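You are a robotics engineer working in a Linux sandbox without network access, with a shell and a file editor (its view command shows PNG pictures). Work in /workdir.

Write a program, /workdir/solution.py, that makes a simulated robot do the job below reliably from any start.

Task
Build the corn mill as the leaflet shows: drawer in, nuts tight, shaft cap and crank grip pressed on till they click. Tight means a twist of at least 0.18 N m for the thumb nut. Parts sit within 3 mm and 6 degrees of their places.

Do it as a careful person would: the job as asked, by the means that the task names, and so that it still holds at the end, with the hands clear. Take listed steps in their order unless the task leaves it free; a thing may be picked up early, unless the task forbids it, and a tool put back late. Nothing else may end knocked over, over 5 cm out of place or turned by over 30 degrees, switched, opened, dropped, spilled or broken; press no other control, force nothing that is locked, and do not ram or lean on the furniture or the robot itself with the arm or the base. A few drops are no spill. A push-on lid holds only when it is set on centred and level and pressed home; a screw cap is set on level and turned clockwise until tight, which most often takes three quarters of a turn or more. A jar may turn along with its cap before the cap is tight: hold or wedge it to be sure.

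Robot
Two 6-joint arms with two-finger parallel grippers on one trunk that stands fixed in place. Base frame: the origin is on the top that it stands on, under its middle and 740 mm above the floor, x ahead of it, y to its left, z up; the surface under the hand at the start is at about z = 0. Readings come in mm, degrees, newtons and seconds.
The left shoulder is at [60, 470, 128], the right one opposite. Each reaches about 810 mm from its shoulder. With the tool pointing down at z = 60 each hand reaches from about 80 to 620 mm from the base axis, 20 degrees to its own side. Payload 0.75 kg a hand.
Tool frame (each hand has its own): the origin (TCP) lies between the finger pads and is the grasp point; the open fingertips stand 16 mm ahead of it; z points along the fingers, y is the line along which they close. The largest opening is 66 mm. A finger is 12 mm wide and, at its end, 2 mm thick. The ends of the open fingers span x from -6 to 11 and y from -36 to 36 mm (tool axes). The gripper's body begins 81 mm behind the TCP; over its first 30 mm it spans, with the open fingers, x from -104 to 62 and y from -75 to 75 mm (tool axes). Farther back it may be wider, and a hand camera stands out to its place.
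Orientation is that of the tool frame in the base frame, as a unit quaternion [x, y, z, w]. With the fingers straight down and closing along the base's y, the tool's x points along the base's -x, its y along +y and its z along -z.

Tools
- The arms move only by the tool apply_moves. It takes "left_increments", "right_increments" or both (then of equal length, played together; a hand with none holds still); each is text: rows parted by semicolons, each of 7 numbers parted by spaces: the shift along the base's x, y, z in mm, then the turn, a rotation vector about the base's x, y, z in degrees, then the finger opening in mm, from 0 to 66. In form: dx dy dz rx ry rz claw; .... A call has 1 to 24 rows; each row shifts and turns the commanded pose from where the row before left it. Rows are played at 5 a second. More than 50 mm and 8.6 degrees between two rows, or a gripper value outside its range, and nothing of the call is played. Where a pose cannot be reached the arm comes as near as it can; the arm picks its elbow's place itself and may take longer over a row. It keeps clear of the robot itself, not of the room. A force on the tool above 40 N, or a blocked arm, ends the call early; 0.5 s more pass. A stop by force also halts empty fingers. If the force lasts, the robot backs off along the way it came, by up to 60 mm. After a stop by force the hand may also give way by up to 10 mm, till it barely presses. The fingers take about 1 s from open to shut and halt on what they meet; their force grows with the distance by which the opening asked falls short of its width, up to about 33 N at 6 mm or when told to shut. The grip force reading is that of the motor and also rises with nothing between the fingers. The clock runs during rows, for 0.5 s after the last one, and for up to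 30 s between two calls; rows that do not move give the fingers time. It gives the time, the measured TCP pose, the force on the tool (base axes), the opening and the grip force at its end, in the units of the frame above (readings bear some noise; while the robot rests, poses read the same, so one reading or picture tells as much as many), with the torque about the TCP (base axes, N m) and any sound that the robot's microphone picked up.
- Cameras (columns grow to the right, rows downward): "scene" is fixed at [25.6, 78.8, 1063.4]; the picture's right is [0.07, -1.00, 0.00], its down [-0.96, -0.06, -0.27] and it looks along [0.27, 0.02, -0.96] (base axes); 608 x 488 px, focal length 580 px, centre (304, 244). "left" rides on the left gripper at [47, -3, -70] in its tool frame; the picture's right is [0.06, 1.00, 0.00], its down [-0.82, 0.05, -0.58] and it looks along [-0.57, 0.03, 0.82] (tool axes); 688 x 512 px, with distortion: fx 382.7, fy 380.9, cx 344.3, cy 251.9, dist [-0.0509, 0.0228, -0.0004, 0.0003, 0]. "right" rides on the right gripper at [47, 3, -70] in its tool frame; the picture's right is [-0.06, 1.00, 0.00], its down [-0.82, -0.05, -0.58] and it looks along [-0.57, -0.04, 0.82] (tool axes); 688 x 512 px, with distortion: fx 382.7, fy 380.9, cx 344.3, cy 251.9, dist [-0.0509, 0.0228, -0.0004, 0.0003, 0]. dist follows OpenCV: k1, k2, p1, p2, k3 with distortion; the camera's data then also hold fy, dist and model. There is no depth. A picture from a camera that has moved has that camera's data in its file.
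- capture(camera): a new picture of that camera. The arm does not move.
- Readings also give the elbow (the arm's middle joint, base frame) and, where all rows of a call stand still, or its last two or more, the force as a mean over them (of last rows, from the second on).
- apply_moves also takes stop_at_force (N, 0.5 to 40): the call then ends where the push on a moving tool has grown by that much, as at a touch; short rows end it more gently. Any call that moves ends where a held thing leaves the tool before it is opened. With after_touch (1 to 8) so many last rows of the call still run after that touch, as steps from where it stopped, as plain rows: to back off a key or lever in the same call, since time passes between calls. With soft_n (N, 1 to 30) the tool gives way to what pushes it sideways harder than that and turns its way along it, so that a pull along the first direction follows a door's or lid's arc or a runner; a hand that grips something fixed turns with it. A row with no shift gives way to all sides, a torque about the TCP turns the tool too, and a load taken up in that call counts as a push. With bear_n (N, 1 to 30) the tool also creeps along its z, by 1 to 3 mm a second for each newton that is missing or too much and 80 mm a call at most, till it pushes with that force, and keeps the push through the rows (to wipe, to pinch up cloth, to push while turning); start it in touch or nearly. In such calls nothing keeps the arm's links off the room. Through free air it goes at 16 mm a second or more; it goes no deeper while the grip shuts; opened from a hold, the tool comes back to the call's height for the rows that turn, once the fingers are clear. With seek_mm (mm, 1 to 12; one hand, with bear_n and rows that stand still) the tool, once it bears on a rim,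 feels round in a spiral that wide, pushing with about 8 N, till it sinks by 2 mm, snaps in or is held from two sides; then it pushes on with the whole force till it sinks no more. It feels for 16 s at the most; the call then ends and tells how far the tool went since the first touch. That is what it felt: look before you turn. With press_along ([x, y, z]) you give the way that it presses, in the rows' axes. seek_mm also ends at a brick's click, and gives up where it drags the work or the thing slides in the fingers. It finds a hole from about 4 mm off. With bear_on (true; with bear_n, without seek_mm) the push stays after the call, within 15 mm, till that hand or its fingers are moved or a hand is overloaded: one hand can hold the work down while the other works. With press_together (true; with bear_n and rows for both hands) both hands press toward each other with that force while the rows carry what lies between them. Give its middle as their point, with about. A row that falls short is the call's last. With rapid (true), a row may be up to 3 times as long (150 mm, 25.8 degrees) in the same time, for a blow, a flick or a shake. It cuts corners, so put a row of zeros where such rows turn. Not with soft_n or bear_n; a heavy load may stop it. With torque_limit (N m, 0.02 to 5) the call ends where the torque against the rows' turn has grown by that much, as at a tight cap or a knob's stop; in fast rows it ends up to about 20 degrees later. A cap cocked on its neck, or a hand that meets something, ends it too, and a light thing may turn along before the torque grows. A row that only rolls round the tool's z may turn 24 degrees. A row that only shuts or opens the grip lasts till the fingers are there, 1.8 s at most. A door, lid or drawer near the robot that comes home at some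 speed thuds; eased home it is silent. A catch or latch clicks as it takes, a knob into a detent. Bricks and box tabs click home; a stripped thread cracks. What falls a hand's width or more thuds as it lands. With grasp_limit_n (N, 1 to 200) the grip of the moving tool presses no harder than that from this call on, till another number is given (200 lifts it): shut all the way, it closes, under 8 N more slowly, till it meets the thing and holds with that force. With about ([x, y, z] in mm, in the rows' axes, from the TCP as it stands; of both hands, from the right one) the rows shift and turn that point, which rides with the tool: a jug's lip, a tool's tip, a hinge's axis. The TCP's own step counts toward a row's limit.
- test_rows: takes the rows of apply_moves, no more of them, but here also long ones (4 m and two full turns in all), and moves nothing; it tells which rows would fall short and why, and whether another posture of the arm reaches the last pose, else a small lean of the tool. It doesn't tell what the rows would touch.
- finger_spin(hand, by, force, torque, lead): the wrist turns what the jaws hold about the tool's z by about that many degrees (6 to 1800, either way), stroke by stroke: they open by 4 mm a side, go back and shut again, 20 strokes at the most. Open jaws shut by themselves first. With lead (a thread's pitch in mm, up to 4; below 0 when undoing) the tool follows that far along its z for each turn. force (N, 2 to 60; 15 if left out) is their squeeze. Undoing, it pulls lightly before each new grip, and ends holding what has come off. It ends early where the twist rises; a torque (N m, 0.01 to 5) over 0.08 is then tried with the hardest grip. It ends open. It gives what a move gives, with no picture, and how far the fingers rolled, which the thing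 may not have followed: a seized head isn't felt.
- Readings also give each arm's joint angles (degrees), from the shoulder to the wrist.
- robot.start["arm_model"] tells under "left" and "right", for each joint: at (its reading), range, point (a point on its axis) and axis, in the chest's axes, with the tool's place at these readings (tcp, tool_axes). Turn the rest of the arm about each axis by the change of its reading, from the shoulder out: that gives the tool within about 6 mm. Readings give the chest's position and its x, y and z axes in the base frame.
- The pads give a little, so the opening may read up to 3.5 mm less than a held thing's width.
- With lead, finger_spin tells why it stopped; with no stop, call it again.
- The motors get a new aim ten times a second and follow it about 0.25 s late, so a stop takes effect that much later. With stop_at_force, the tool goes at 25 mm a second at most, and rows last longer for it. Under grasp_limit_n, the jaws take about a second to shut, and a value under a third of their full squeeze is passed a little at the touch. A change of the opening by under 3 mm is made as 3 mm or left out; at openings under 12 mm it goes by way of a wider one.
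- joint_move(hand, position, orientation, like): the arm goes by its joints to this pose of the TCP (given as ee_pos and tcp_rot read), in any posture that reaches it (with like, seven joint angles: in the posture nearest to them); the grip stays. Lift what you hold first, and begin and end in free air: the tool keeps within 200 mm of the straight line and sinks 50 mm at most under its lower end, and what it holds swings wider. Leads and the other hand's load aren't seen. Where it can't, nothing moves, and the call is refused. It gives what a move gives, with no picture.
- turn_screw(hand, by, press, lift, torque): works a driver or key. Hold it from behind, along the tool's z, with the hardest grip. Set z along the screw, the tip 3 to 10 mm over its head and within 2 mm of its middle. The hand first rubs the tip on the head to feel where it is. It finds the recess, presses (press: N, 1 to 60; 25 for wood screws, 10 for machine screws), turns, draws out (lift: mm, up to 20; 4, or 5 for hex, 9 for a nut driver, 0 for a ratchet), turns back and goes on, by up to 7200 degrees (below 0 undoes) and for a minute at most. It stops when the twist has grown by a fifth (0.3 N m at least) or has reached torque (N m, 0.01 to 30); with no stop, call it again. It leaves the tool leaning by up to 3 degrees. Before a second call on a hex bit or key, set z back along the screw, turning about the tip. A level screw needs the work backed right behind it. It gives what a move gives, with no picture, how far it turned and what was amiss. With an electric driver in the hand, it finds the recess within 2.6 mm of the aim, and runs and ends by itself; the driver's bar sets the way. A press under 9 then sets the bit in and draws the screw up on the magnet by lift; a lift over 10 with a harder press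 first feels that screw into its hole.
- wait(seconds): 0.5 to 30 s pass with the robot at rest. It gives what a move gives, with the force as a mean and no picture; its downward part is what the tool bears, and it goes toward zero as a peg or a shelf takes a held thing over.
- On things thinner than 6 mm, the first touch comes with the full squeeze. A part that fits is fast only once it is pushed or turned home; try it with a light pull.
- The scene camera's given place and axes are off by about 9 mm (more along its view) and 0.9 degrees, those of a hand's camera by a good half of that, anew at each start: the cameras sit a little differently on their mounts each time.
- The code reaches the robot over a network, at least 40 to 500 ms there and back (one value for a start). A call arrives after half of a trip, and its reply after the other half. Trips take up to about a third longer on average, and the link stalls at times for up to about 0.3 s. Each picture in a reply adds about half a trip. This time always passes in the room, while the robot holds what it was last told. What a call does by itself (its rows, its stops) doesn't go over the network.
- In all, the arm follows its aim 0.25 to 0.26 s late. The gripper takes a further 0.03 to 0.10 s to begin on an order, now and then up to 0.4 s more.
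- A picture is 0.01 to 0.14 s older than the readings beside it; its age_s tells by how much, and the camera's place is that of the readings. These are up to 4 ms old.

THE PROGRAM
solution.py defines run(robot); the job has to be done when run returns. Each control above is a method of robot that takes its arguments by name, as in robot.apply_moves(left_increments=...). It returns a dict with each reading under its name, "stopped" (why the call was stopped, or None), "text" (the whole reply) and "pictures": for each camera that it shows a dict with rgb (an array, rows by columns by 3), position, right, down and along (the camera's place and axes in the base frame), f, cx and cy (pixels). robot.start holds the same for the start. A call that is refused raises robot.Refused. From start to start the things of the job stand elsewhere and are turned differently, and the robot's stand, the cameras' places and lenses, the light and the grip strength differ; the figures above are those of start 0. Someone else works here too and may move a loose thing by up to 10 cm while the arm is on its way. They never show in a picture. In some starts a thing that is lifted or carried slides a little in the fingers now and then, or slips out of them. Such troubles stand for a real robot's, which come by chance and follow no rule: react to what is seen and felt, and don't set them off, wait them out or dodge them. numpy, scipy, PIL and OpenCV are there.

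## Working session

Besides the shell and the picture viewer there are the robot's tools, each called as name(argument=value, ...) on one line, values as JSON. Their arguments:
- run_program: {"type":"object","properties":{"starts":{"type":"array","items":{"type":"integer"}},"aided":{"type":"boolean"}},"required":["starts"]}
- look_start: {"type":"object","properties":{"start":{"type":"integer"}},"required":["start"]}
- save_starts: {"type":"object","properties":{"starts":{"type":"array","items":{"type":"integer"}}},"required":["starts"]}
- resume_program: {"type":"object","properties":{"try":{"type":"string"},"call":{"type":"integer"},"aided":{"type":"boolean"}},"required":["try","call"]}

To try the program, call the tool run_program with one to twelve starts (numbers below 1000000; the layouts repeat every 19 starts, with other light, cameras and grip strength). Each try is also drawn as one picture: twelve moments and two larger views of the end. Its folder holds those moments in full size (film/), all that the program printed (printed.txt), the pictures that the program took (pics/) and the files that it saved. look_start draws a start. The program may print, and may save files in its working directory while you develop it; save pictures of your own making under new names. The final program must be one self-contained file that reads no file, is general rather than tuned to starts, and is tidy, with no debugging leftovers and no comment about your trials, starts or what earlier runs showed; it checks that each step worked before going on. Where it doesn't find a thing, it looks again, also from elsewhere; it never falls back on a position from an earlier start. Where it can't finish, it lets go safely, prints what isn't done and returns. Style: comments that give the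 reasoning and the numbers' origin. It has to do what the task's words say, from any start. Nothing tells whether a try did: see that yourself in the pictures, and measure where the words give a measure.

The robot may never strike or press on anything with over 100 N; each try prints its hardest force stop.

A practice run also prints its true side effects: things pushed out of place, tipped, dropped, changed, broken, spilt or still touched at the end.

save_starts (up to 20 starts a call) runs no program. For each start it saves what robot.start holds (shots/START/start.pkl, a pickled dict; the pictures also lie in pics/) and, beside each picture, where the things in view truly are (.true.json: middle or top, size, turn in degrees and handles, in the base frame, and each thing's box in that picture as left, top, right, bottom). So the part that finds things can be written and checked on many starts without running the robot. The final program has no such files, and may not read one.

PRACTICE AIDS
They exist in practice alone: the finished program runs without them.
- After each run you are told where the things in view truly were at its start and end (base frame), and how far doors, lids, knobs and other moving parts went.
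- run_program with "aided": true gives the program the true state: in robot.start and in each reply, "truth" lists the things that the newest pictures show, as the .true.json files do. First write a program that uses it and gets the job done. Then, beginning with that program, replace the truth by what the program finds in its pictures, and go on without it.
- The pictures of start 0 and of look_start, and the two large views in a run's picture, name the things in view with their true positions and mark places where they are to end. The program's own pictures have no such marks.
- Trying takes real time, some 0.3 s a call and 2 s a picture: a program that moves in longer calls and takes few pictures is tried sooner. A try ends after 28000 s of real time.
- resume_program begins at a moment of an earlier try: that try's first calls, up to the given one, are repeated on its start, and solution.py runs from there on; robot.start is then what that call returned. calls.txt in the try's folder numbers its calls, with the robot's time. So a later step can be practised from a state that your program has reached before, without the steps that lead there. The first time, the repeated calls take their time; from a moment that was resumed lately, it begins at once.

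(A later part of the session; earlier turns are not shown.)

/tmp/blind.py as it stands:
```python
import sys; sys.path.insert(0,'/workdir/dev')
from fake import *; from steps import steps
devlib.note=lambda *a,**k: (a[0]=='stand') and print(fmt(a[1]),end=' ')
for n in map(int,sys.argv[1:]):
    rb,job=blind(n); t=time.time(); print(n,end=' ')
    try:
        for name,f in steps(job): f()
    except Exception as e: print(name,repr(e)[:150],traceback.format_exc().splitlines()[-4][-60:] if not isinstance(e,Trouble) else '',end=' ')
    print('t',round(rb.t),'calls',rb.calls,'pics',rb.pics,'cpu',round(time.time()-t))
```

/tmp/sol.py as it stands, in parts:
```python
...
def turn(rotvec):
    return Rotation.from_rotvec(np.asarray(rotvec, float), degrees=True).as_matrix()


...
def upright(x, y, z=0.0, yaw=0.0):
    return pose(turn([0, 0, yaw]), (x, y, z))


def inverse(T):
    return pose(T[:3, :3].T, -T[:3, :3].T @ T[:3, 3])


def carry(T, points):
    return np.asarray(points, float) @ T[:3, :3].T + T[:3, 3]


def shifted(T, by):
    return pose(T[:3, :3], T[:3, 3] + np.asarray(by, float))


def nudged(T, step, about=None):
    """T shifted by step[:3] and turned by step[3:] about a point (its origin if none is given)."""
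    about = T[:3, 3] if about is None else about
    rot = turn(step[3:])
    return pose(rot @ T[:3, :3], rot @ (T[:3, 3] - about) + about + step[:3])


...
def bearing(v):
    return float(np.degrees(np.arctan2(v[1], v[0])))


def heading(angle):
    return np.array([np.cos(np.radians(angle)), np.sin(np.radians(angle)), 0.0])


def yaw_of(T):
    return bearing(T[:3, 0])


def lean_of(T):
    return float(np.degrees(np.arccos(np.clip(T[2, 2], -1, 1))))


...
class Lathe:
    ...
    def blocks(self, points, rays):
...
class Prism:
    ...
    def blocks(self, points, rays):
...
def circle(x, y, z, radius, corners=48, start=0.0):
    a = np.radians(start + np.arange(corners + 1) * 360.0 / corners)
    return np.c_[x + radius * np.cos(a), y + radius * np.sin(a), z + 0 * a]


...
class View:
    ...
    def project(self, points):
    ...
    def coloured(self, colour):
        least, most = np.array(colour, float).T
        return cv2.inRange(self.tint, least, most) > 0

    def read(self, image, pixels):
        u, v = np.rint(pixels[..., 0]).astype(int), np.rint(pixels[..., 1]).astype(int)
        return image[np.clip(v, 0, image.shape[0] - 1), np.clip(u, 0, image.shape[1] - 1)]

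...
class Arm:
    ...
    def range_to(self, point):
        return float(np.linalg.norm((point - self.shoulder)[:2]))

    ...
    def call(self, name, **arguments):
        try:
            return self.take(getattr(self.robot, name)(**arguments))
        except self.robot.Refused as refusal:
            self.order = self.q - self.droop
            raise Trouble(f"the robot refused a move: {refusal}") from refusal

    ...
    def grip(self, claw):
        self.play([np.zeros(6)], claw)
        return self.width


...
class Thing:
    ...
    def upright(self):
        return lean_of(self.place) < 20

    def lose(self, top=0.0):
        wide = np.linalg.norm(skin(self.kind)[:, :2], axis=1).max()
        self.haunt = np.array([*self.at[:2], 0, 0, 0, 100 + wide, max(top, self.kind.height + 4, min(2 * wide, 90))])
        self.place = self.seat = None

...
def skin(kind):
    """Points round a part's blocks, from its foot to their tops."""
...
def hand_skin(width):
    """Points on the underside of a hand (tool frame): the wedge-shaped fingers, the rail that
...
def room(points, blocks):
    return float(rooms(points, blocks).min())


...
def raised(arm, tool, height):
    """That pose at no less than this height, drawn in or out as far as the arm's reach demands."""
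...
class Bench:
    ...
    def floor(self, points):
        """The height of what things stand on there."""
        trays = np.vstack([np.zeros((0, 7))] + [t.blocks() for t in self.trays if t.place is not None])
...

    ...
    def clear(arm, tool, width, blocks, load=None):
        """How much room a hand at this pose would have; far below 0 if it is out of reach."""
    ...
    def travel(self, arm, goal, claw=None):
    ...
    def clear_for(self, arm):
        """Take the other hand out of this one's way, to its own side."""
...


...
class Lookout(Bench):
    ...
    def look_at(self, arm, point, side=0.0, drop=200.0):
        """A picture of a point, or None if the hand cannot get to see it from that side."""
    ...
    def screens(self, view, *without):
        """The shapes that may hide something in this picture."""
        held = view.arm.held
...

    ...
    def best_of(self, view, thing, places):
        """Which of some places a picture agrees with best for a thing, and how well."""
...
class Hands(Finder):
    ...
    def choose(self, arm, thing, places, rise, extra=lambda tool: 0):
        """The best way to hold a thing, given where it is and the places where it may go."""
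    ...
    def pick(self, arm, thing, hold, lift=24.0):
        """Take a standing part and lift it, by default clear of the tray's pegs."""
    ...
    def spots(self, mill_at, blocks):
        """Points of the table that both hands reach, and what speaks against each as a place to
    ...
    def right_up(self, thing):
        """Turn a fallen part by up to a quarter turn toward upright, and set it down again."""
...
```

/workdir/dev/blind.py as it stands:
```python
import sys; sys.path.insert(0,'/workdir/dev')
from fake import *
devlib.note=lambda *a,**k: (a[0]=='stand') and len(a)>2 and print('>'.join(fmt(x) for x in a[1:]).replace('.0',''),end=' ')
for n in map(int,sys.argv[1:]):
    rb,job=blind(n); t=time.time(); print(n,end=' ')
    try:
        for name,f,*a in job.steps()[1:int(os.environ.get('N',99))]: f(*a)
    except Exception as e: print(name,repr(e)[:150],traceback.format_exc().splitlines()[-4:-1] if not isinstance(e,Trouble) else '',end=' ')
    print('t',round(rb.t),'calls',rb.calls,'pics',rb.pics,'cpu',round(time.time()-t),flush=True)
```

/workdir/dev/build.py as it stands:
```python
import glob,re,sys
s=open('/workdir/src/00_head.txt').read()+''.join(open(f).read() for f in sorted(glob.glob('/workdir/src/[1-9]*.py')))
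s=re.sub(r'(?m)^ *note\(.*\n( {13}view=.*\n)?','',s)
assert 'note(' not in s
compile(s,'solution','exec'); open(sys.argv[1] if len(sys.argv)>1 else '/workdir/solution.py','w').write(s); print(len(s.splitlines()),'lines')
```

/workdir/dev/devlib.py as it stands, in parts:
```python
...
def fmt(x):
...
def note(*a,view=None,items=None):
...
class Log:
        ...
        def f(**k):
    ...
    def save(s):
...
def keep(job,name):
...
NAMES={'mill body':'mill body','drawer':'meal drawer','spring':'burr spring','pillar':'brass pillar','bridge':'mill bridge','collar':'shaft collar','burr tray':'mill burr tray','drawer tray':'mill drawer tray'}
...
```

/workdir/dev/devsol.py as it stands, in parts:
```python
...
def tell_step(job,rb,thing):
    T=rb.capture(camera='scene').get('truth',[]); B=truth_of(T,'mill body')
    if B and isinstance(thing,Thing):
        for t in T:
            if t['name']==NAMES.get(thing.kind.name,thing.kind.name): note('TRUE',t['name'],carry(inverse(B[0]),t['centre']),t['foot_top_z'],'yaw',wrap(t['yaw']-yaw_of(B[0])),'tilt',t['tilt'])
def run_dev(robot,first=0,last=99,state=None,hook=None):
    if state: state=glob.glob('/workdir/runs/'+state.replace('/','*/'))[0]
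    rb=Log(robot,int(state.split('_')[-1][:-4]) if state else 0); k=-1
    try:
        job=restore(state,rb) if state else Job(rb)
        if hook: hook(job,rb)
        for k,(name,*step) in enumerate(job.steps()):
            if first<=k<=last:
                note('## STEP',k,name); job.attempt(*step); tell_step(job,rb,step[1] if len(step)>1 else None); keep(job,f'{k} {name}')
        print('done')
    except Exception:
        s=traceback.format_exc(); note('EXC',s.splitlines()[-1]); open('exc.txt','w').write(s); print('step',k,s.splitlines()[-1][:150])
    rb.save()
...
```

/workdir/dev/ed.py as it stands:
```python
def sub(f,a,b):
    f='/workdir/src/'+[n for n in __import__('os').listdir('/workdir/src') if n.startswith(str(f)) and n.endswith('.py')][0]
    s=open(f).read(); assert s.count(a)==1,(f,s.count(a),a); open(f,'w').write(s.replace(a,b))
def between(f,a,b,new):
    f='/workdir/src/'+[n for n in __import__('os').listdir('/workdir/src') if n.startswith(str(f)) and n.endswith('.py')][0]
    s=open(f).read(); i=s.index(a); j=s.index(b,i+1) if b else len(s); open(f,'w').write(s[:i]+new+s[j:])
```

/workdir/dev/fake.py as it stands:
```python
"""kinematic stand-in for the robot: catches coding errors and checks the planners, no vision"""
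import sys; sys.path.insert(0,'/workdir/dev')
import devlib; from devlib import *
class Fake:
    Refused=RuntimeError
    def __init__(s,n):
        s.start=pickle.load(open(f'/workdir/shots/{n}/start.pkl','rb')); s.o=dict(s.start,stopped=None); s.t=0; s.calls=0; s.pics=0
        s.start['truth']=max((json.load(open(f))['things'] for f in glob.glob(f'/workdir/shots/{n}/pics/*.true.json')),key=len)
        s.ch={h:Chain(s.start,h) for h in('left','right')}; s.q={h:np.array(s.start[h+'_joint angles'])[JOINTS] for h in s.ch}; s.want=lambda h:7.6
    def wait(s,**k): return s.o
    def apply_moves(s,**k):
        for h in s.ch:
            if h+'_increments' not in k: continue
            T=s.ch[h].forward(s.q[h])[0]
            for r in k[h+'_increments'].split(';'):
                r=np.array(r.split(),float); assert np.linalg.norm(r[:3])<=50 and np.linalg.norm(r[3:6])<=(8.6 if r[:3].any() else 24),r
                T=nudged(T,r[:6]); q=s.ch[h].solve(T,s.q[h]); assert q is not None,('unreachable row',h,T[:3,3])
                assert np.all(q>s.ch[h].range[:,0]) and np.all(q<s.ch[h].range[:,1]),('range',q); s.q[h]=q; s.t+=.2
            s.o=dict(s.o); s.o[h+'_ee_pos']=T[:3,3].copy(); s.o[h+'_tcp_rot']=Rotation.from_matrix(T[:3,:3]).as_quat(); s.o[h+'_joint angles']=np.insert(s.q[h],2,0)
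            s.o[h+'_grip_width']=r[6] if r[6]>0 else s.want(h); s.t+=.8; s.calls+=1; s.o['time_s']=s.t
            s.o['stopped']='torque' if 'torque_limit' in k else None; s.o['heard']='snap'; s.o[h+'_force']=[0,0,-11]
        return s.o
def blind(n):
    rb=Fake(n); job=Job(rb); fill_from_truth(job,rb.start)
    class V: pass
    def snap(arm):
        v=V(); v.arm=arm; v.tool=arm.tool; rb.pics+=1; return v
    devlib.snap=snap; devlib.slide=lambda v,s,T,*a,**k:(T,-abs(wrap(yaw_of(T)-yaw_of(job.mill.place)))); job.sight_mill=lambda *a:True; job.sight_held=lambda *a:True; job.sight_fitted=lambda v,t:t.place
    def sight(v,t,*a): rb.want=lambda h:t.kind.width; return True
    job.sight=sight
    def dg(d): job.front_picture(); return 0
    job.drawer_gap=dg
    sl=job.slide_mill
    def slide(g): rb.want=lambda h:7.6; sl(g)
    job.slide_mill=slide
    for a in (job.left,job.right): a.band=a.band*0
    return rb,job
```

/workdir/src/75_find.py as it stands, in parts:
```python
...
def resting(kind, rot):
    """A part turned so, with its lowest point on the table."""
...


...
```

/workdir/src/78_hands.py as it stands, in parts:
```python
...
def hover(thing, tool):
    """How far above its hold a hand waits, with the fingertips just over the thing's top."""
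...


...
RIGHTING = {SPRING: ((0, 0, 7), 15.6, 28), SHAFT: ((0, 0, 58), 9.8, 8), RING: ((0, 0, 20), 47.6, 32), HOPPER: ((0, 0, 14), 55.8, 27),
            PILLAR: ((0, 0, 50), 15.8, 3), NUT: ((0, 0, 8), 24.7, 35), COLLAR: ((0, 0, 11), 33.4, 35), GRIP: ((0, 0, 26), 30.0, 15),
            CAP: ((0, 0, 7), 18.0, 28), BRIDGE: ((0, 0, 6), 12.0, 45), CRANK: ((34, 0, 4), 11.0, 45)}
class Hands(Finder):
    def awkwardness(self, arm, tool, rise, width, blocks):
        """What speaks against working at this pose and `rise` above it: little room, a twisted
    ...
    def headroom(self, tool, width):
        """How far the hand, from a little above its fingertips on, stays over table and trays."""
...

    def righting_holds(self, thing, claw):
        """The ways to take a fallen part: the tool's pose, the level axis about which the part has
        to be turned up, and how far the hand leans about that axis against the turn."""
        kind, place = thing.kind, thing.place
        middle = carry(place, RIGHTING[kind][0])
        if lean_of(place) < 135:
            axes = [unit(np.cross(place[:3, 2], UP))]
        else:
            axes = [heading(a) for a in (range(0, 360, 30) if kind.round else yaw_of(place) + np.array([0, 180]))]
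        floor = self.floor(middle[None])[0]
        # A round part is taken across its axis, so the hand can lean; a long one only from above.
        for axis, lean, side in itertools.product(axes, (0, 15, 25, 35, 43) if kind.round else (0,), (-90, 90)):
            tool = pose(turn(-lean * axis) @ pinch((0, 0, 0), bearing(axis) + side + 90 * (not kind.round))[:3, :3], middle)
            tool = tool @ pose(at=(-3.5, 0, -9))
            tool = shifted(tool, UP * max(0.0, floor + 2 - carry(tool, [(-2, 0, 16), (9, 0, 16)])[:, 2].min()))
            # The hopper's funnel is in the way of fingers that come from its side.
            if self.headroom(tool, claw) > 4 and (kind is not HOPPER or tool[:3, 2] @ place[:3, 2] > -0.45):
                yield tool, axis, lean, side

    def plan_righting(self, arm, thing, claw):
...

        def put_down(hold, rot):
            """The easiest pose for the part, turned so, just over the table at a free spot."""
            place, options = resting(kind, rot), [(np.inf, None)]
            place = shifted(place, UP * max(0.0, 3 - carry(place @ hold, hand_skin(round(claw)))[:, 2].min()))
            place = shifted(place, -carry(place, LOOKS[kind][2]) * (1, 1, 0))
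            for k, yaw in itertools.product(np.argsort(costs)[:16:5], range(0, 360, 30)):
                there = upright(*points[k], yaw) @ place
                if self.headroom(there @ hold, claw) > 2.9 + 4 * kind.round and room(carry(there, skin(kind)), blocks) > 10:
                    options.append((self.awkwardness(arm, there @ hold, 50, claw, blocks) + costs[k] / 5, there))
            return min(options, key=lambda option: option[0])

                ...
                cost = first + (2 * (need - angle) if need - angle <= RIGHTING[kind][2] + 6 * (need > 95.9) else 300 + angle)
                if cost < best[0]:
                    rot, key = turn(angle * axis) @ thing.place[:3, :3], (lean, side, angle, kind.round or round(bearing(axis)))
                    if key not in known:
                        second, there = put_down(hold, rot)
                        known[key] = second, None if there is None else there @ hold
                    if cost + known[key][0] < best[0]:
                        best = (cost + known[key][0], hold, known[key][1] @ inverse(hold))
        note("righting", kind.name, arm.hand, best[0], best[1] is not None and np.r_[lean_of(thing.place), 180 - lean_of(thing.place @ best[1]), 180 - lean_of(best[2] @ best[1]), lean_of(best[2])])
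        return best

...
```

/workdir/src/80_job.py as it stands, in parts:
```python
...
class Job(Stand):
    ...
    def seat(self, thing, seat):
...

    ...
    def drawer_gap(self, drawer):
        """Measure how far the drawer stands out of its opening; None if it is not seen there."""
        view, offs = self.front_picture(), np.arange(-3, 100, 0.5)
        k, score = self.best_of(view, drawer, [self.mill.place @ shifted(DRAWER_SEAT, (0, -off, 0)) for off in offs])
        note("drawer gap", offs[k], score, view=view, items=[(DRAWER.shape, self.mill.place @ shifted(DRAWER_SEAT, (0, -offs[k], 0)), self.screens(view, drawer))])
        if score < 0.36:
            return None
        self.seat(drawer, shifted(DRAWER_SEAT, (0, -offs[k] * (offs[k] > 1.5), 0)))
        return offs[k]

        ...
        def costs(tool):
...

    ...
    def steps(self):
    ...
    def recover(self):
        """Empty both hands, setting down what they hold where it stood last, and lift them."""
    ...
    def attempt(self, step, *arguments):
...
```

```bash
cd /workdir && cat > /tmp/e.py <<'E'
import sys; sys.path.insert(0,'/workdir/dev')
from ed import *
between(80,"        k, score = self.best_of(view, drawer","        self.seat(drawer, shifted(DRAWER_SEAT, (0, -offs[k] *",'''        places = [self.mill.place @ shifted(DRAWER_SEAT, (0, -off, 0)) for off in offs]
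        k, score = self.best_of(view, drawer, places)
        # The empty opening has much the same edges, but no brass knob.
        knob = view.read(view.coloured(BRASS), view.project(carry(places[k], circle(0, -63, 30, 5)))).mean()
        note("drawer gap", offs[k], score, knob, view=view, items=[(DRAWER.shape, places[k], self.screens(view, drawer))])
        if score < (0.3 if knob > 0.4 else 0.5):
            return None
''')
s=open('/workdir/dev/fake.py').read()
s=s.replace("job.sight_fitted=lambda v,t:t.place","job.sight_fitted=lambda v,t:Fit(t.place,1,99)")
s=s.replace("s.o[h+'_force']=[0,0,-11]","s.o[h+'_force']=[0,0,-11]; s.o[h+'_wrist_torque']=[0,0,.4]")
s=s.replace("    sl=job.slide_mill\n","""    def mc(c):
        assert job.look_at(job.left,carry(c.place,(40,0,8)),0,125) is not None,'crank view'
        c.k=getattr(c,'k',0)+1; job.seat(c,at(0,188,-22 if c.k<3 else -30)); return carry(c.seat,(80,0,21))
    job.measure_crank=mc
    r0=job.left.roll
    def roll(a,step=23.5,**k):
        o=r0(a,step,**k)
        if step==2 and abs(a)>3: job.left.order[5]=job.left.q[5]+np.sign(a)*(a!=4 or not roll.n%2)*.8*(1 if a<0 or not roll.n%2 else 0); roll.n+=a==4
        return o
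    def feed_ok(a,step=23.5,**k):
        if step==2 and abs(a)>3: job.left.order=job.left.order+np.r_[np.zeros(5),a/4]; return None
        return r0(a,step,**k)
    job.left.roll=feed_ok
    sl=job.slide_mill
""")
i=s.index("    def roll(a"); j=s.index("    def feed_ok"); s=s[:i]+s[j:]
s=s.replace("job.left.order=job.left.order+np.r_[np.zeros(5),a/4]","job.left.order=job.left.q+np.r_[np.zeros(5),{4:0,-8:-2}[a]]")
open('/workdir/dev/fake.py','w').write(s)
open('/workdir/dev/blind2.py','w').write('''import sys; sys.path.insert(0,'/workdir/dev')
from fake import *
# kinematic test of right_up: blind2.py START SEED
n,seed=map(int,sys.argv[1:3]); rng=np.random.default_rng(seed); last=[]
devlib.note=lambda *a,**k: a[0]=='righting' and last.append(a[2][0]+fmt(round(a[3],0))[:-3]+fmt(a[4]).replace('.0',''))
rb,job=blind(n)
for _,f,*a in job.steps()[1:3]: f(*a)
pts,c=job.spots(job.mill.at,job.blocks(job.mill)); H=pts[c.argmin()]; done=set()
for t in job.parts[1:]:
    if t.kind in done: continue
    done.add(t.kind); home=t.place
    for r,p in FALLEN[t.kind]:
        while True:
            at0=(H if rng.random()<.6 else home[:3,3])+np.r_[rng.normal(0,35,2),0]; at0[2]=job.floor(at0[None])[0]
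            t.place=upright(*at0,rng.uniform(0,360))@resting(t.kind,turn([0,p,0])@turn([r,0,0]))
            if room(carry(t.place,skin(t.kind)),job.blocks(t,*job.trays))>3: break
        last.clear(); t0=time.time(); job.sight=lambda v,th:True; rb.want=lambda h:RIGHTING[t.kind][1]
        try: job.right_up(t); m=''
        except Trouble as e: m=str(e)[:60]; job.left.held=job.right.held=None
        print(t.kind.name[-6:],r,round(p),at0[:2].round(),*last,m,round(time.time()-t0),'s',flush=True); t.place=home
''')
E
python3 /tmp/e.py; (python3 dev/blind.py 1 2 5 | sed 's/\[[^]]*\]>*//g' &  python3 dev/blind2.py 3 1; wait) 2>&1 | cut -c1-190
```

```text
spring 0 90 [149.  12.] l113[90 25 40 25] r103[90 25 47 18]  3 s
 shaft 0 95 [110. -27.] l339[95.4 25 25 95.4] r340[95.4 15 15 95.4]  1 s
g burr 0 90 [128.  74.] l143[90 15 47 28] r116[90 15 47 28]  2 s
hopper 0 75 [324. 480.] l109[75.1 0 53 22.1]  2 s
hopper 180 0 [229. 454.] l71[180 43 47 90]  6 s
pillar 0 90 [376. -54.] l56[90 43 47 0] r320[90 0 0 90]  2 s
bridge 90 0 [402. 351.] l127[90 0 47 43]  2 s
mb nut 0 90 [ 324. -174.] r95[90 35 40 15]  3 s
collar 0 90 [130. -34.] l112[90 15 47 28] r77[90 35 47 8]  6 s
crank 180 -5 [104.   8.] l307[174.8 0 0 174.8] r136[174.8 0 53 126.8]  2 s
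crank 90 3 [146.   9.] l133[90 0 47 43] r115[90 0 53 37]  2 s
crank -90 3 [ 350. -200.] r126[90 0 53 37]  1 s
k grip 0 79 [127. -57.] l309[79.4 0 0 79.4] r54[79.4 35 44.4 0]  4 s
k grip 0 90 [144. -22.] l305[90 0 0 90] r306[90 0 0 90]  1 s
k grip 180 0 [136.  31.] l91[180 35 47 98] r95[180 35 40 105]  5 s
ft cap 0 90 [111.  37.] l308[90 0 0 90] r306[90 0 0 90]  1 s
ft cap 180 0 [276. 280.] l98[180 35 40 105]  3 s
1    t 1085 calls 638 pics 81 cpu 24
2  t 1018 calls 603 pics 77 cpu 21
5    t 1058 calls 632 pics 81 cpu 25
```

```bash
cd /workdir && cat > /tmp/e.py <<'E'
import sys; sys.path.insert(0,'/workdir/dev')
from ed import *
sub(78,"def righting_holds(self, thing, claw):","def righting_holds(self, thing):")
sub(78,"if self.headroom(tool, claw) > 4 and (kind is not HOPPER or tool[:3, 2] @ place[:3, 2] > -0.45):","if kind is not HOPPER or tool[:3, 2] @ place[:3, 2] > -0.45:")
between(78,"        def put_down(hold, rot)","        note(\"righting\"",'''        ways = list(self.righting_holds(thing))

        def ease(arm, tool, rise, blocks):
            return self.awkwardness(arm, tool, rise, claw, blocks) if self.headroom(tool, claw) > 4 else np.inf

        def put_down(hold, rot, again):
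            """The easiest pose for the hand with the part, turned so, just over the table at a free
            spot; if it is to be taken again there, then with the hand leaning well."""
            place, options = resting(kind, rot), [(np.inf, None)]
            place = shifted(place, UP * max(0.0, 3 - carry(place @ hold, hand_skin(round(claw)))[:, 2].min()))
            place = shifted(place, -carry(place, LOOKS[kind][2]) * (1, 1, 0))
            for k, yaw in itertools.product(np.argsort(costs)[:21:5], range(0, 360, 30)):
                there = upright(*points[k], yaw) @ place
                if room(carry(there, skin(kind)), blocks) > 10:
                    cost = ease(arm, there @ hold, 50, blocks) + costs[k] / 5
                    if again and cost < np.inf:
                        cost += min([200] + [ease(arm, there @ inverse(thing.place) @ way[0], 30, blocks) for way in ways[:10] if way[2] > 30])
                    options.append((cost, there @ hold))
            return min(options, key=lambda option: option[0])

        for tool, axis, lean, side in ways:
            first, hold = ease(arm, tool, hover(thing, tool), loose), inverse(thing.place) @ tool
            for angle in {min(need, lean + more) for more in (30, 40, 47, 53)} | {0.0}:
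                cost = first + (2 * (need - angle) if need - angle <= RIGHTING[kind][2] + 6 * (need > 95.9) else 300 + 9 * angle)
                if cost < best[0]:
                    key = (lean, side, angle, kind.round or round(bearing(axis)))
                    if key not in known:
                        known[key] = put_down(hold, turn(angle * axis) @ thing.place[:3, :3], not angle)
                    if cost + known[key][0] < best[0]:
                        best = (cost + known[key][0], hold, known[key][1] @ inverse(hold))
''')
sub(78,"def ease(arm, tool, rise, blocks):","def ease(tool, rise, blocks):")
s=open('/workdir/src/78_hands.py').read().replace("ease(arm, ","ease("); open('/workdir/src/78_hands.py','w').write(s)
s=open('/workdir/dev/blind2.py').read()
i=s.index("        try: job.right_up"); j=s.index("        print(t.kind")
s=s[:i]+'''        m=''; put0=type(job).put
        def put(arm,place): put0(job,arm,place); job.lastput=place
        job.put=put
        for it in range(5):
            try: job.right_up(t)
            except Trouble as e: m=str(e)[:60]; job.left.held=job.right.held=None; break
            P=job.lastput; l=lean_of(P)
            if l<50: break
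            if l>110 and t.kind is CRANK: break
            rp=FALLEN[t.kind][0] if t.kind.round else (r,p)
            t.place=upright(*P[:2,3],0,bearing(P[:3,2]) if t.kind.round else yaw_of(P))@resting(t.kind,turn([0,rp[1],0])@turn([rp[0],0,0]))
        if not m and it<=(r==180): t.place=home; continue
        last[:]=[x.split('[')[0] for x in last]
'''+s[j:]
open('/workdir/dev/blind2.py','w').write(s)
E
python3 /tmp/e.py; (python3 dev/blind2.py 1 2 > /tmp/o1 &  python3 dev/blind2.py 3 1 > /tmp/o2; wait; python3 dev/blind2.py 6 3 > /tmp/o3 &  python3 dev/blind2.py 10 4 > /tmp/o4; wait) 2>&1 | tail -5; tail -n 20 /tmp/o[1-4] | cut -c1-150
```

```text
==> /tmp/o1 <==
 shaft 0 95 [ 512. -244.] r336 l330 r60  14 s

==> /tmp/o2 <==
 shaft 0 95 [110. -27.] l391 r364 l357 r66  8 s
k grip 0 90 [144. -22.] l333 r330 l59 r51  24 s
k grip 180 0 [136.  31.] l91 r95 l324 r332 l54 r68  32 s
ft cap 0 90 [111.  37.] l337 r329 l99 r77  17 s
ft cap 180 0 [276. 280.] l98 l328 r332 l106 r98  23 s

==> /tmp/o3 <==
pillar 0 90 [314.   3.] l386 r349 l66 r71  13 s
mb nut 0 90 [ 295. -127.] lFalse r348 l82 r88  18 s
collar 0 90 [456. -99.] rFalse the fallen collar cannot be taken 0 s

==> /tmp/o4 <==
spring 0 90 [ 210. -252.] r335 l107 r68  14 s
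 shaft 0 95 [ 428. -222.] rFalse the fallen burr shaft cannot be taken 0 s
crank 90 3 [ 368. -329.] rFalse the fallen crank cannot be taken 0 s
k grip 0 90 [323.  37.] l336 r343 l59 r336  17 s
k grip 180 0 [ 231. -200.] r77 l336 r327 l83 r48  24 s
ft cap 180 0 [291. -59.] l82 r75 l336 r327 l103 r76  32 s
```

```bash
cd /workdir && cat > dev/drops.py <<'E'
from devsol import *
def truly(rb,thing,near,tag):
    T=[t for t in rb.capture(camera='scene').get('truth',[]) if t['name']==NAMES.get(thing.kind.name,thing.kind.name)]
    if not T: note(tag,thing.kind.name,'unseen'); return None
    t=min(T,key=lambda t:np.hypot(*(np.array(t['centre'])-near)[:2])); note(tag,thing.kind.name,np.array(t['centre']),'tilt',t['tilt'],'yaw',t['yaw'],t['foot_top_z']); return t
def drops(robot,seed,names=None):
    rb=Log(robot); rng=np.random.default_rng(seed)
    try:
        job=Job(rb); job.attempt(job.find_all); job.attempt(job.place_mill,False); keep(job,'placed')
        kinds={}
        for t in job.parts[1:]: kinds[t.kind.name]=t
        for name in (names or rng.permutation(list(kinds))):
            t=kinds[name]; note('## DROP',name)
            try:
                job.recover(); home=t.place
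                if t.place is None or not t.upright: job.attempt(job.ready,t); home=t.place
                if rng.random()<.6: job.attempt(job.ready,t)
                arm=job.left if job.left.range_to(t.at)<560 else job.right
                hold,_=job.choose(arm,t,[t.place],20); job.pick(arm,t,hold)
                job.travel(arm,raised(arm,arm.tool,arm.tool[2,3]+rng.uniform(90,140)))
                for _ in range(20):
                    goal=nudged(arm.tool,np.r_[rng.normal(0,12,2),0,heading(rng.uniform(0,360))*rng.uniform(15,40)])
                    if job.clear(arm,goal,66,job.blocks())>10: arm.go(goal); break
                t.place=arm.tool@arm.hold; arm.held=None; arm.grip(66); arm.call('wait',seconds=1.5); t.lose(); at0=t.haunt[:3]
                job.clear_for(job.left if arm is job.right else job.right)
                truly(rb,t,at0,'FELL'); keep(job,'fell '+name)
                job.attempt(job.ready,t); truly(rb,t,t.at,'STOOD')
                if np.linalg.norm(t.at-home[:3,3])>60:
                    arm=job.left if job.left.range_to(home[:3,3])<560 else job.right
                    if arm.range_to(t.at)<560 and room(carry(home,skin(t.kind)),job.blocks(t,*job.trays))>5:
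                        hold,_=job.choose(arm,t,[home],30); job.pick(arm,t,hold); job.put(arm,home)
            except Trouble as e:
                note('FAILED',name,e)
                if t.place is None:
                    x=truly(rb,t,t.haunt[:3],'LEFT')
                    t.place=upright(*(x['centre'][:2] if x else (900,900)),0)
        print('done')
    except Exception:
        s=traceback.format_exc(); note('EXC',s.splitlines()[-1]); open('exc.txt','w').write(s); print(s.splitlines()[-1][:150])
    rb.save()
E
cat > solution.py <<'E'
import sys,os; sys.path.insert(0,'/workdir/dev')
from drops import *
def run(robot):
    n=int(os.getcwd().split('start')[-1])
    if n<49: drops(robot,n)
    else: run_dev(robot)
E
sed -i 's/tell_step(job,rb,step\[1\] if len(step)>1 else None)/tell_step(job,rb,step[-1] if k==16 else step[1] if len(step)>1 else None)/' dev/devsol.py
```

```text
(no output)
```

run_program(starts=[45,46,47,48,56,58,60], aided=true)

```text
start 45: the program ran to its end; ended at 5139 s after 1826 calls; force stops 0; side effects: mill pillar0 was dropped, not set down; mill hopper was dropped, not set down; mill bridge was dropped, not set down; picture: runs/026_start45/film.png
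truly, at the start (base frame, mm): mill body middle [336.0, 54.0, 92.0], turned -145.0 degrees; meal drawer middle [420.0, 333.0, 29.0], turned -87.0 degrees; burr spring middle [260.0, -227.0, 11.0], turned -90.0 degrees; burr shaft middle [470.0, -226.0, 67.0], turned -90.0 degrees; ring burr middle [471.0, -288.0, 24.0], turned -90.0 degrees; brass pillar middle [345.0, -162.0, 43.0], turned -90.0 degrees; brass pillar middle [405.0, -162.0, 43.0], turned -90.0 degrees; mill bridge middle [417.0, 223.0, 10.0], turned -87.0 degrees; shaft collar middle [470.0, -161.0, 15.0], turned -90.0 degrees; crank middle [363.0, -293.0, 16.0], turned -90.0 degrees; thumb nut middle [325.0, -227.0, 12.0], turned -90.0 degrees; thumb nut middle [390.0, -227.0, 12.0], turned -90.0 degrees; crank grip middle [270.0, -162.0, 23.0], turned -90.0 degrees; shaft cap middle [272.0, 224.0, 13.0], turned -87.0 degrees; mill burr tray middle [370.0, -227.0, 10.0], turned -90.0 degrees; dishcloth middle [322.0, -571.0, 18.0], its own corners [[313.0, -483.0, 3.0], [255.0, -606.0, 1.0], [365.0, -666.0, 1.0], [408.0, -457.0, 1.0]], 29% lying open
truly, at the end (base frame, mm): mill body middle [125.0, 98.0, 92.0], turned -138.0 degrees; meal drawer middle [420.0, 333.0, 29.0], turned -87.0 degrees; burr spring middle [262.0, -228.0, 11.0], turned 180.0 degrees; burr shaft middle [472.0, -227.0, 67.0], turned 135.0 degrees; ring burr middle [471.0, -291.0, 24.0], turned -90.0 degrees; hopper middle [249.0, 328.0, 36.0], turned -60.0 degrees; brass pillar middle [343.0, -164.0, 43.0], turned 128.0 degrees; brass pillar middle [403.0, -163.0, 43.0], turned -89.0 degrees; mill bridge middle [387.0, 229.0, 10.0], turned -83.0 degrees; shaft collar middle [482.0, -185.0, 21.0], turned -149.0 degrees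; crank middle [367.0, -295.0, 16.0], turned -90.0 degrees; thumb nut middle [326.0, -230.0, 12.0], turned -132.0 degrees; thumb nut middle [389.0, -228.0, 12.0], turned -89.0 degrees; crank grip middle [271.0, -163.0, 23.0], turned -101.0 degrees; shaft cap middle [283.0, 236.0, 13.0], turned -85.0 degrees; mill drawer tray middle [363.0, 290.0, 6.0], turned -87.0 degrees
done

start 46: the program ran to its end; ended at 4314 s after 1788 calls; force stops 1, the hardest at 40 N; side effects: mill ring was dropped, not set down; mill pillar0 was dropped, not set down; mill shaft was dropped, not set down; mill hopper was dropped, not set down; mill crank was dropped, not set down; mill bridge was dropped, not set down; picture: runs/026_start46/film.png
truly, at the start (base frame, mm): mill body middle [307.0, 10.0, 92.0], turned -123.0 degrees; meal drawer middle [430.0, 330.0, 29.0], turned -90.0 degrees; burr spring middle [258.0, -229.0, 11.0], turned -93.0 degrees; burr shaft middle [468.0, -239.0, 67.0], turned -93.0 degrees; ring burr middle [465.0, -301.0, 24.0], turned -93.0 degrees; hopper middle [144.0, 311.0, 32.0], turned -148.0 degrees; brass pillar middle [346.0, -168.0, 43.0], turned -93.0 degrees; brass pillar middle [406.0, -171.0, 43.0], turned -93.0 degrees; mill bridge middle [420.0, 220.0, 10.0], turned -90.0 degrees; shaft collar middle [471.0, -174.0, 15.0], turned -93.0 degrees; crank middle [357.0, -300.0, 16.0], turned -93.0 degrees; thumb nut middle [323.0, -232.0, 12.0], turned -93.0 degrees; thumb nut middle [388.0, -235.0, 12.0], turned -93.0 degrees; crank grip middle [271.0, -164.0, 23.0], turned -93.0 degrees; shaft cap middle [275.0, 230.0, 13.0], turned -90.0 degrees; mill burr tray middle [368.0, -234.0, 10.0], turned -93.0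 degrees
truly, at the end (base frame, mm): 
done

start 47: the program ran to its end; ended at 4192 s after 1749 calls; force stops 0; side effects: mill shaft was dropped, not set down; mill ring was dropped, not set down; mill pillar0 was dropped, not set down; mill crank was dropped, not set down; picture: runs/026_start47/film.png
truly, at the start (base frame, mm): mill body middle [355.0, 48.0, 92.0], turned -132.0 degrees; meal drawer middle [379.0, 380.0, 29.0], turned -90.0 degrees; burr spring middle [210.0, -180.0, 11.0], turned -90.0 degrees; burr shaft middle [420.0, -180.0, 67.0], turned -90.0 degrees; ring burr middle [420.0, -242.0, 24.0], turned -90.0 degrees; hopper middle [140.0, 321.0, 32.0], turned -29.0 degrees; brass pillar middle [295.0, -115.0, 43.0], turned -90.0 degrees; brass pillar middle [355.0, -115.0, 43.0], turned -90.0 degrees; mill bridge middle [370.0, 270.0, 10.0], turned -90.0 degrees; shaft collar middle [420.0, -115.0, 15.0], turned -90.0 degrees; crank middle [313.0, -246.0, 16.0], turned -90.0 degrees; thumb nut middle [275.0, -180.0, 12.0], turned -90.0 degrees; thumb nut middle [340.0, -180.0, 12.0], turned -90.0 degrees; crank grip middle [220.0, -115.0, 23.0], turned -90.0 degrees; shaft cap middle [225.0, 280.0, 13.0], turned -90.0 degrees; mill burr tray middle [320.0, -180.0, 10.0], turned -90.0 degrees
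truly, at the end (base frame, mm): 
done

start 48: the program ran to its end; ended at 2885 s after 1218 calls; force stops 8, the hardest at 40 N; side effects: mill shaft is still touched; mill bridge was dropped, not set down; mill pillar0 was dropped, not set down; mill crank was dropped, not set down; mill ring was dropped, not set down; picture: runs/026_start48/film.png
truly, at the start (base frame, mm): mill body middle [349.0, -7.0, 92.0], turned 83.0 degrees; meal drawer middle [369.0, 333.0, 29.0], turned -87.0 degrees; burr spring middle [210.0, -230.0, 11.0], turned -90.0 degrees; burr shaft middle [420.0, -230.0, 67.0], turned -90.0 degrees; ring burr middle [420.0, -292.0, 24.0], turned -90.0 degrees; hopper middle [216.0, 327.0, 36.0], turned 146.0 degrees; brass pillar middle [295.0, -165.0, 43.0], turned -90.0 degrees; brass pillar middle [355.0, -165.0, 43.0], turned -90.0 degrees; mill bridge middle [366.0, 222.0, 10.0], turned -87.0 degrees; shaft collar middle [420.0, -165.0, 15.0], turned -90.0 degrees; crank middle [313.0, -296.0, 16.0], turned -90.0 degrees; thumb nut middle [275.0, -230.0, 12.0], turned -90.0 degrees; thumb nut middle [340.0, -230.0, 12.0], turned -90.0 degrees; crank grip middle [220.0, -165.0, 23.0], turned -90.0 degrees; shaft cap middle [221.0, 224.0, 13.0], turned -87.0 degrees; mill burr tray middle [320.0, -230.0, 10.0], turned -90.0 degrees
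truly, at the end (base frame, mm): 
done

start 56: the program ran to its end; ended at 1821 s after 1134 calls; force stops 0; side effects: none; picture: runs/026_start56/film.png
truly, at the start (base frame, mm): mill body middle [337.0, 127.0, 92.0], turned -178.0 degrees; meal drawer middle [423.0, 423.0, 29.0], turned -88.0 degrees; burr spring middle [260.0, -130.0, 11.0], turned -90.0 degrees; burr shaft middle [470.0, -130.0, 67.0], turned -90.0 degrees; ring burr middle [470.0, -192.0, 24.0], turned -90.0 degrees; hopper middle [253.0, 448.0, 36.0], turned 73.0 degrees; brass pillar middle [345.0, -65.0, 43.0], turned -90.0 degrees; brass pillar middle [405.0, -65.0, 43.0], turned -90.0 degrees; mill bridge middle [417.0, 312.0, 10.0], turned -88.0 degrees; shaft collar middle [470.0, -65.0, 15.0], turned -90.0 degrees; crank middle [363.0, -196.0, 16.0], turned -90.0 degrees; thumb nut middle [325.0, -130.0, 12.0], turned -90.0 degrees; thumb nut middle [390.0, -130.0, 12.0], turned -90.0 degrees; crank grip middle [270.0, -65.0, 23.0], turned -90.0 degrees; shaft cap middle [272.0, 318.0, 13.0], turned -88.0 degrees; mill burr tray middle [370.0, -130.0, 10.0], turned -90.0 degrees
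truly, at the end (base frame, mm): mill body middle [249.0, 147.0, 92.0], turned -178.0 degrees; meal drawer middle [251.0, 167.0, 38.0], turned -178.0 degrees; burr shaft middle [249.0, 151.0, 153.0], turned -57.0 degrees; hopper middle [248.0, 150.0, 118.0], turned -151.0 degrees; brass pillar middle [308.0, 152.0, 115.0], turned 158.0 degrees; brass pillar middle [191.0, 148.0, 115.0], turned 25.0 degrees; mill bridge middle [249.0, 151.0, 160.0], turned -88.0 degrees; shaft collar middle [249.0, 151.0, 177.0], turned -12.0 degrees; crank middle [215.0, 168.0, 199.0], turned -117.0 degrees; thumb nut middle [307.0, 152.0, 174.0], turned 164.0 degrees; thumb nut middle [191.0, 148.0, 174.0], turned 23.0 degrees; crank grip middle [178.0, 187.0, 211.0], turned 4.0 degrees; shaft cap middle [248.0, 151.0, 215.0], turned -114.0 degrees; mill drawer tray middle [365.0, 381.0, 6.0], turned -88.0 degrees; dishcloth middle [322.0, -471.0, 18.0], its own corners [[313.0, -383.0, 3.0], [255.0, -506.0, 1.0], [365.0, -566.0, 1.0], [408.0, -357.0, 1.0]], 29% lying open; mill burr tray middle [370.0, -130.0, 10.0], turned -90.0 degrees
done

start 58: the program ran to its end; ended at 1650 s after 1143 calls; force stops 0; side effects: none; picture: runs/026_start58/film.png
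truly, at the start (base frame, mm): mill body middle [378.0, 32.0, 92.0], turned 14.0 degrees; meal drawer middle [429.0, 330.0, 29.0], turned -90.0 degrees; burr spring middle [262.0, -232.0, 11.0], turned -90.0 degrees; burr shaft middle [472.0, -233.0, 67.0], turned -90.0 degrees; ring burr middle [472.0, -295.0, 24.0], turned -90.0 degrees; hopper middle [157.0, 315.0, 32.0], turned -140.0 degrees; brass pillar middle [348.0, -168.0, 43.0], turned -90.0 degrees; brass pillar middle [408.0, -168.0, 43.0], turned -90.0 degrees; mill bridge middle [420.0, 220.0, 10.0], turned -90.0 degrees; shaft collar middle [473.0, -168.0, 15.0], turned -90.0 degrees; crank middle [365.0, -299.0, 16.0], turned -90.0 degrees; thumb nut middle [327.0, -233.0, 12.0], turned -90.0 degrees; thumb nut middle [392.0, -233.0, 12.0], turned -90.0 degrees; crank grip middle [273.0, -167.0, 23.0], turned -90.0 degrees; shaft cap middle [275.0, 230.0, 13.0], turned -90.0 degrees; mill burr tray middle [372.0, -233.0, 10.0], turned -90.0 degrees
truly, at the end (base frame, mm): mill body middle [132.0, 127.0, 92.0], turned -10.0 degrees; meal drawer middle [130.0, 107.0, 38.0], turned -10.0 degrees; burr shaft middle [131.0, 125.0, 153.0], turned -71.0 degrees; ring burr middle [131.0, 125.0, 96.0], turned -54.0 degrees; hopper middle [131.0, 125.0, 118.0], turned 3.0 degrees; brass pillar middle [74.0, 134.0, 115.0], turned -25.0 degrees; brass pillar middle [188.0, 114.0, 115.0], turned 148.0 degrees; mill bridge middle [131.0, 125.0, 160.0], turned -100.0 degrees; shaft collar middle [131.0, 125.0, 177.0], turned -69.0 degrees; crank middle [160.0, 100.0, 199.0], turned 49.0 degrees; thumb nut middle [74.0, 134.0, 174.0], turned -41.0 degrees; shaft cap middle [131.0, 124.0, 215.0], turned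 -116.0 degrees; mill burr tray middle [372.0, -234.0, 10.0], turned -90.0 degrees; dishcloth middle [323.0, -570.0, 18.0], its own corners [[313.0, -483.0, 3.0], [255.0, -606.0, 1.0], [365.0, -666.0, 1.0], [408.0, -456.0, 1.0]], 29% lying open; mill drawer tray middle [370.0, 291.0, 6.0], turned -90.0 degrees
done

start 60: the program ran to its end; ended at 1569 s after 1099 calls; force stops 0; side effects: none; picture: runs/026_start60/film.png
truly, at the start (base frame, mm): mill body middle [364.0, 113.0, 92.0], turned -31.0 degrees; meal drawer middle [429.0, 430.0, 29.0], turned -90.0 degrees; burr spring middle [260.0, -130.0, 11.0], turned -90.0 degrees; burr shaft middle [470.0, -130.0, 67.0], turned -90.0 degrees; ring burr middle [470.0, -192.0, 24.0], turned -90.0 degrees; hopper middle [253.0, 457.0, 36.0], turned 120.0 degrees; brass pillar middle [345.0, -65.0, 43.0], turned -90.0 degrees; brass pillar middle [405.0, -65.0, 43.0], turned -90.0 degrees; mill bridge middle [420.0, 320.0, 10.0], turned -90.0 degrees; shaft collar middle [470.0, -65.0, 15.0], turned -90.0 degrees; crank middle [363.0, -196.0, 16.0], turned -90.0 degrees; thumb nut middle [325.0, -130.0, 12.0], turned -90.0 degrees; thumb nut middle [390.0, -130.0, 12.0], turned -90.0 degrees; crank grip middle [270.0, -65.0, 23.0], turned -90.0 degrees; shaft cap middle [275.0, 330.0, 13.0], turned -90.0 degrees; mill burr tray middle [370.0, -130.0, 10.0], turned -90.0 degrees
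truly, at the end (base frame, mm): mill body middle [268.0, 158.0, 92.0], turned -35.0 degrees; meal drawer middle [255.0, 142.0, 38.0], turned -35.0 degrees; hopper middle [265.0, 156.0, 118.0], turned -33.0 degrees; brass pillar middle [218.0, 190.0, 115.0], turned -27.0 degrees; brass pillar middle [313.0, 122.0, 115.0], turned -178.0 degrees; crank middle [282.0, 121.0, 199.0], turned 27.0 degrees; thumb nut middle [219.0, 189.0, 174.0], turned -19.0 degrees; crank grip middle [301.0, 84.0, 212.0], turned 72.0 degrees; mill burr tray middle [370.0, -130.0, 10.0], turned -90.0 degrees; dishcloth middle [322.0, -471.0, 18.0], its own corners [[313.0, -383.0, 3.0], [255.0, -506.0, 1.0], [365.0, -566.0, 1.0], [408.0, -357.0, 1.0]], 29% lying open; mill drawer tray middle [370.0, 390.0, 6.0], turned -90.0 degrees
done
```

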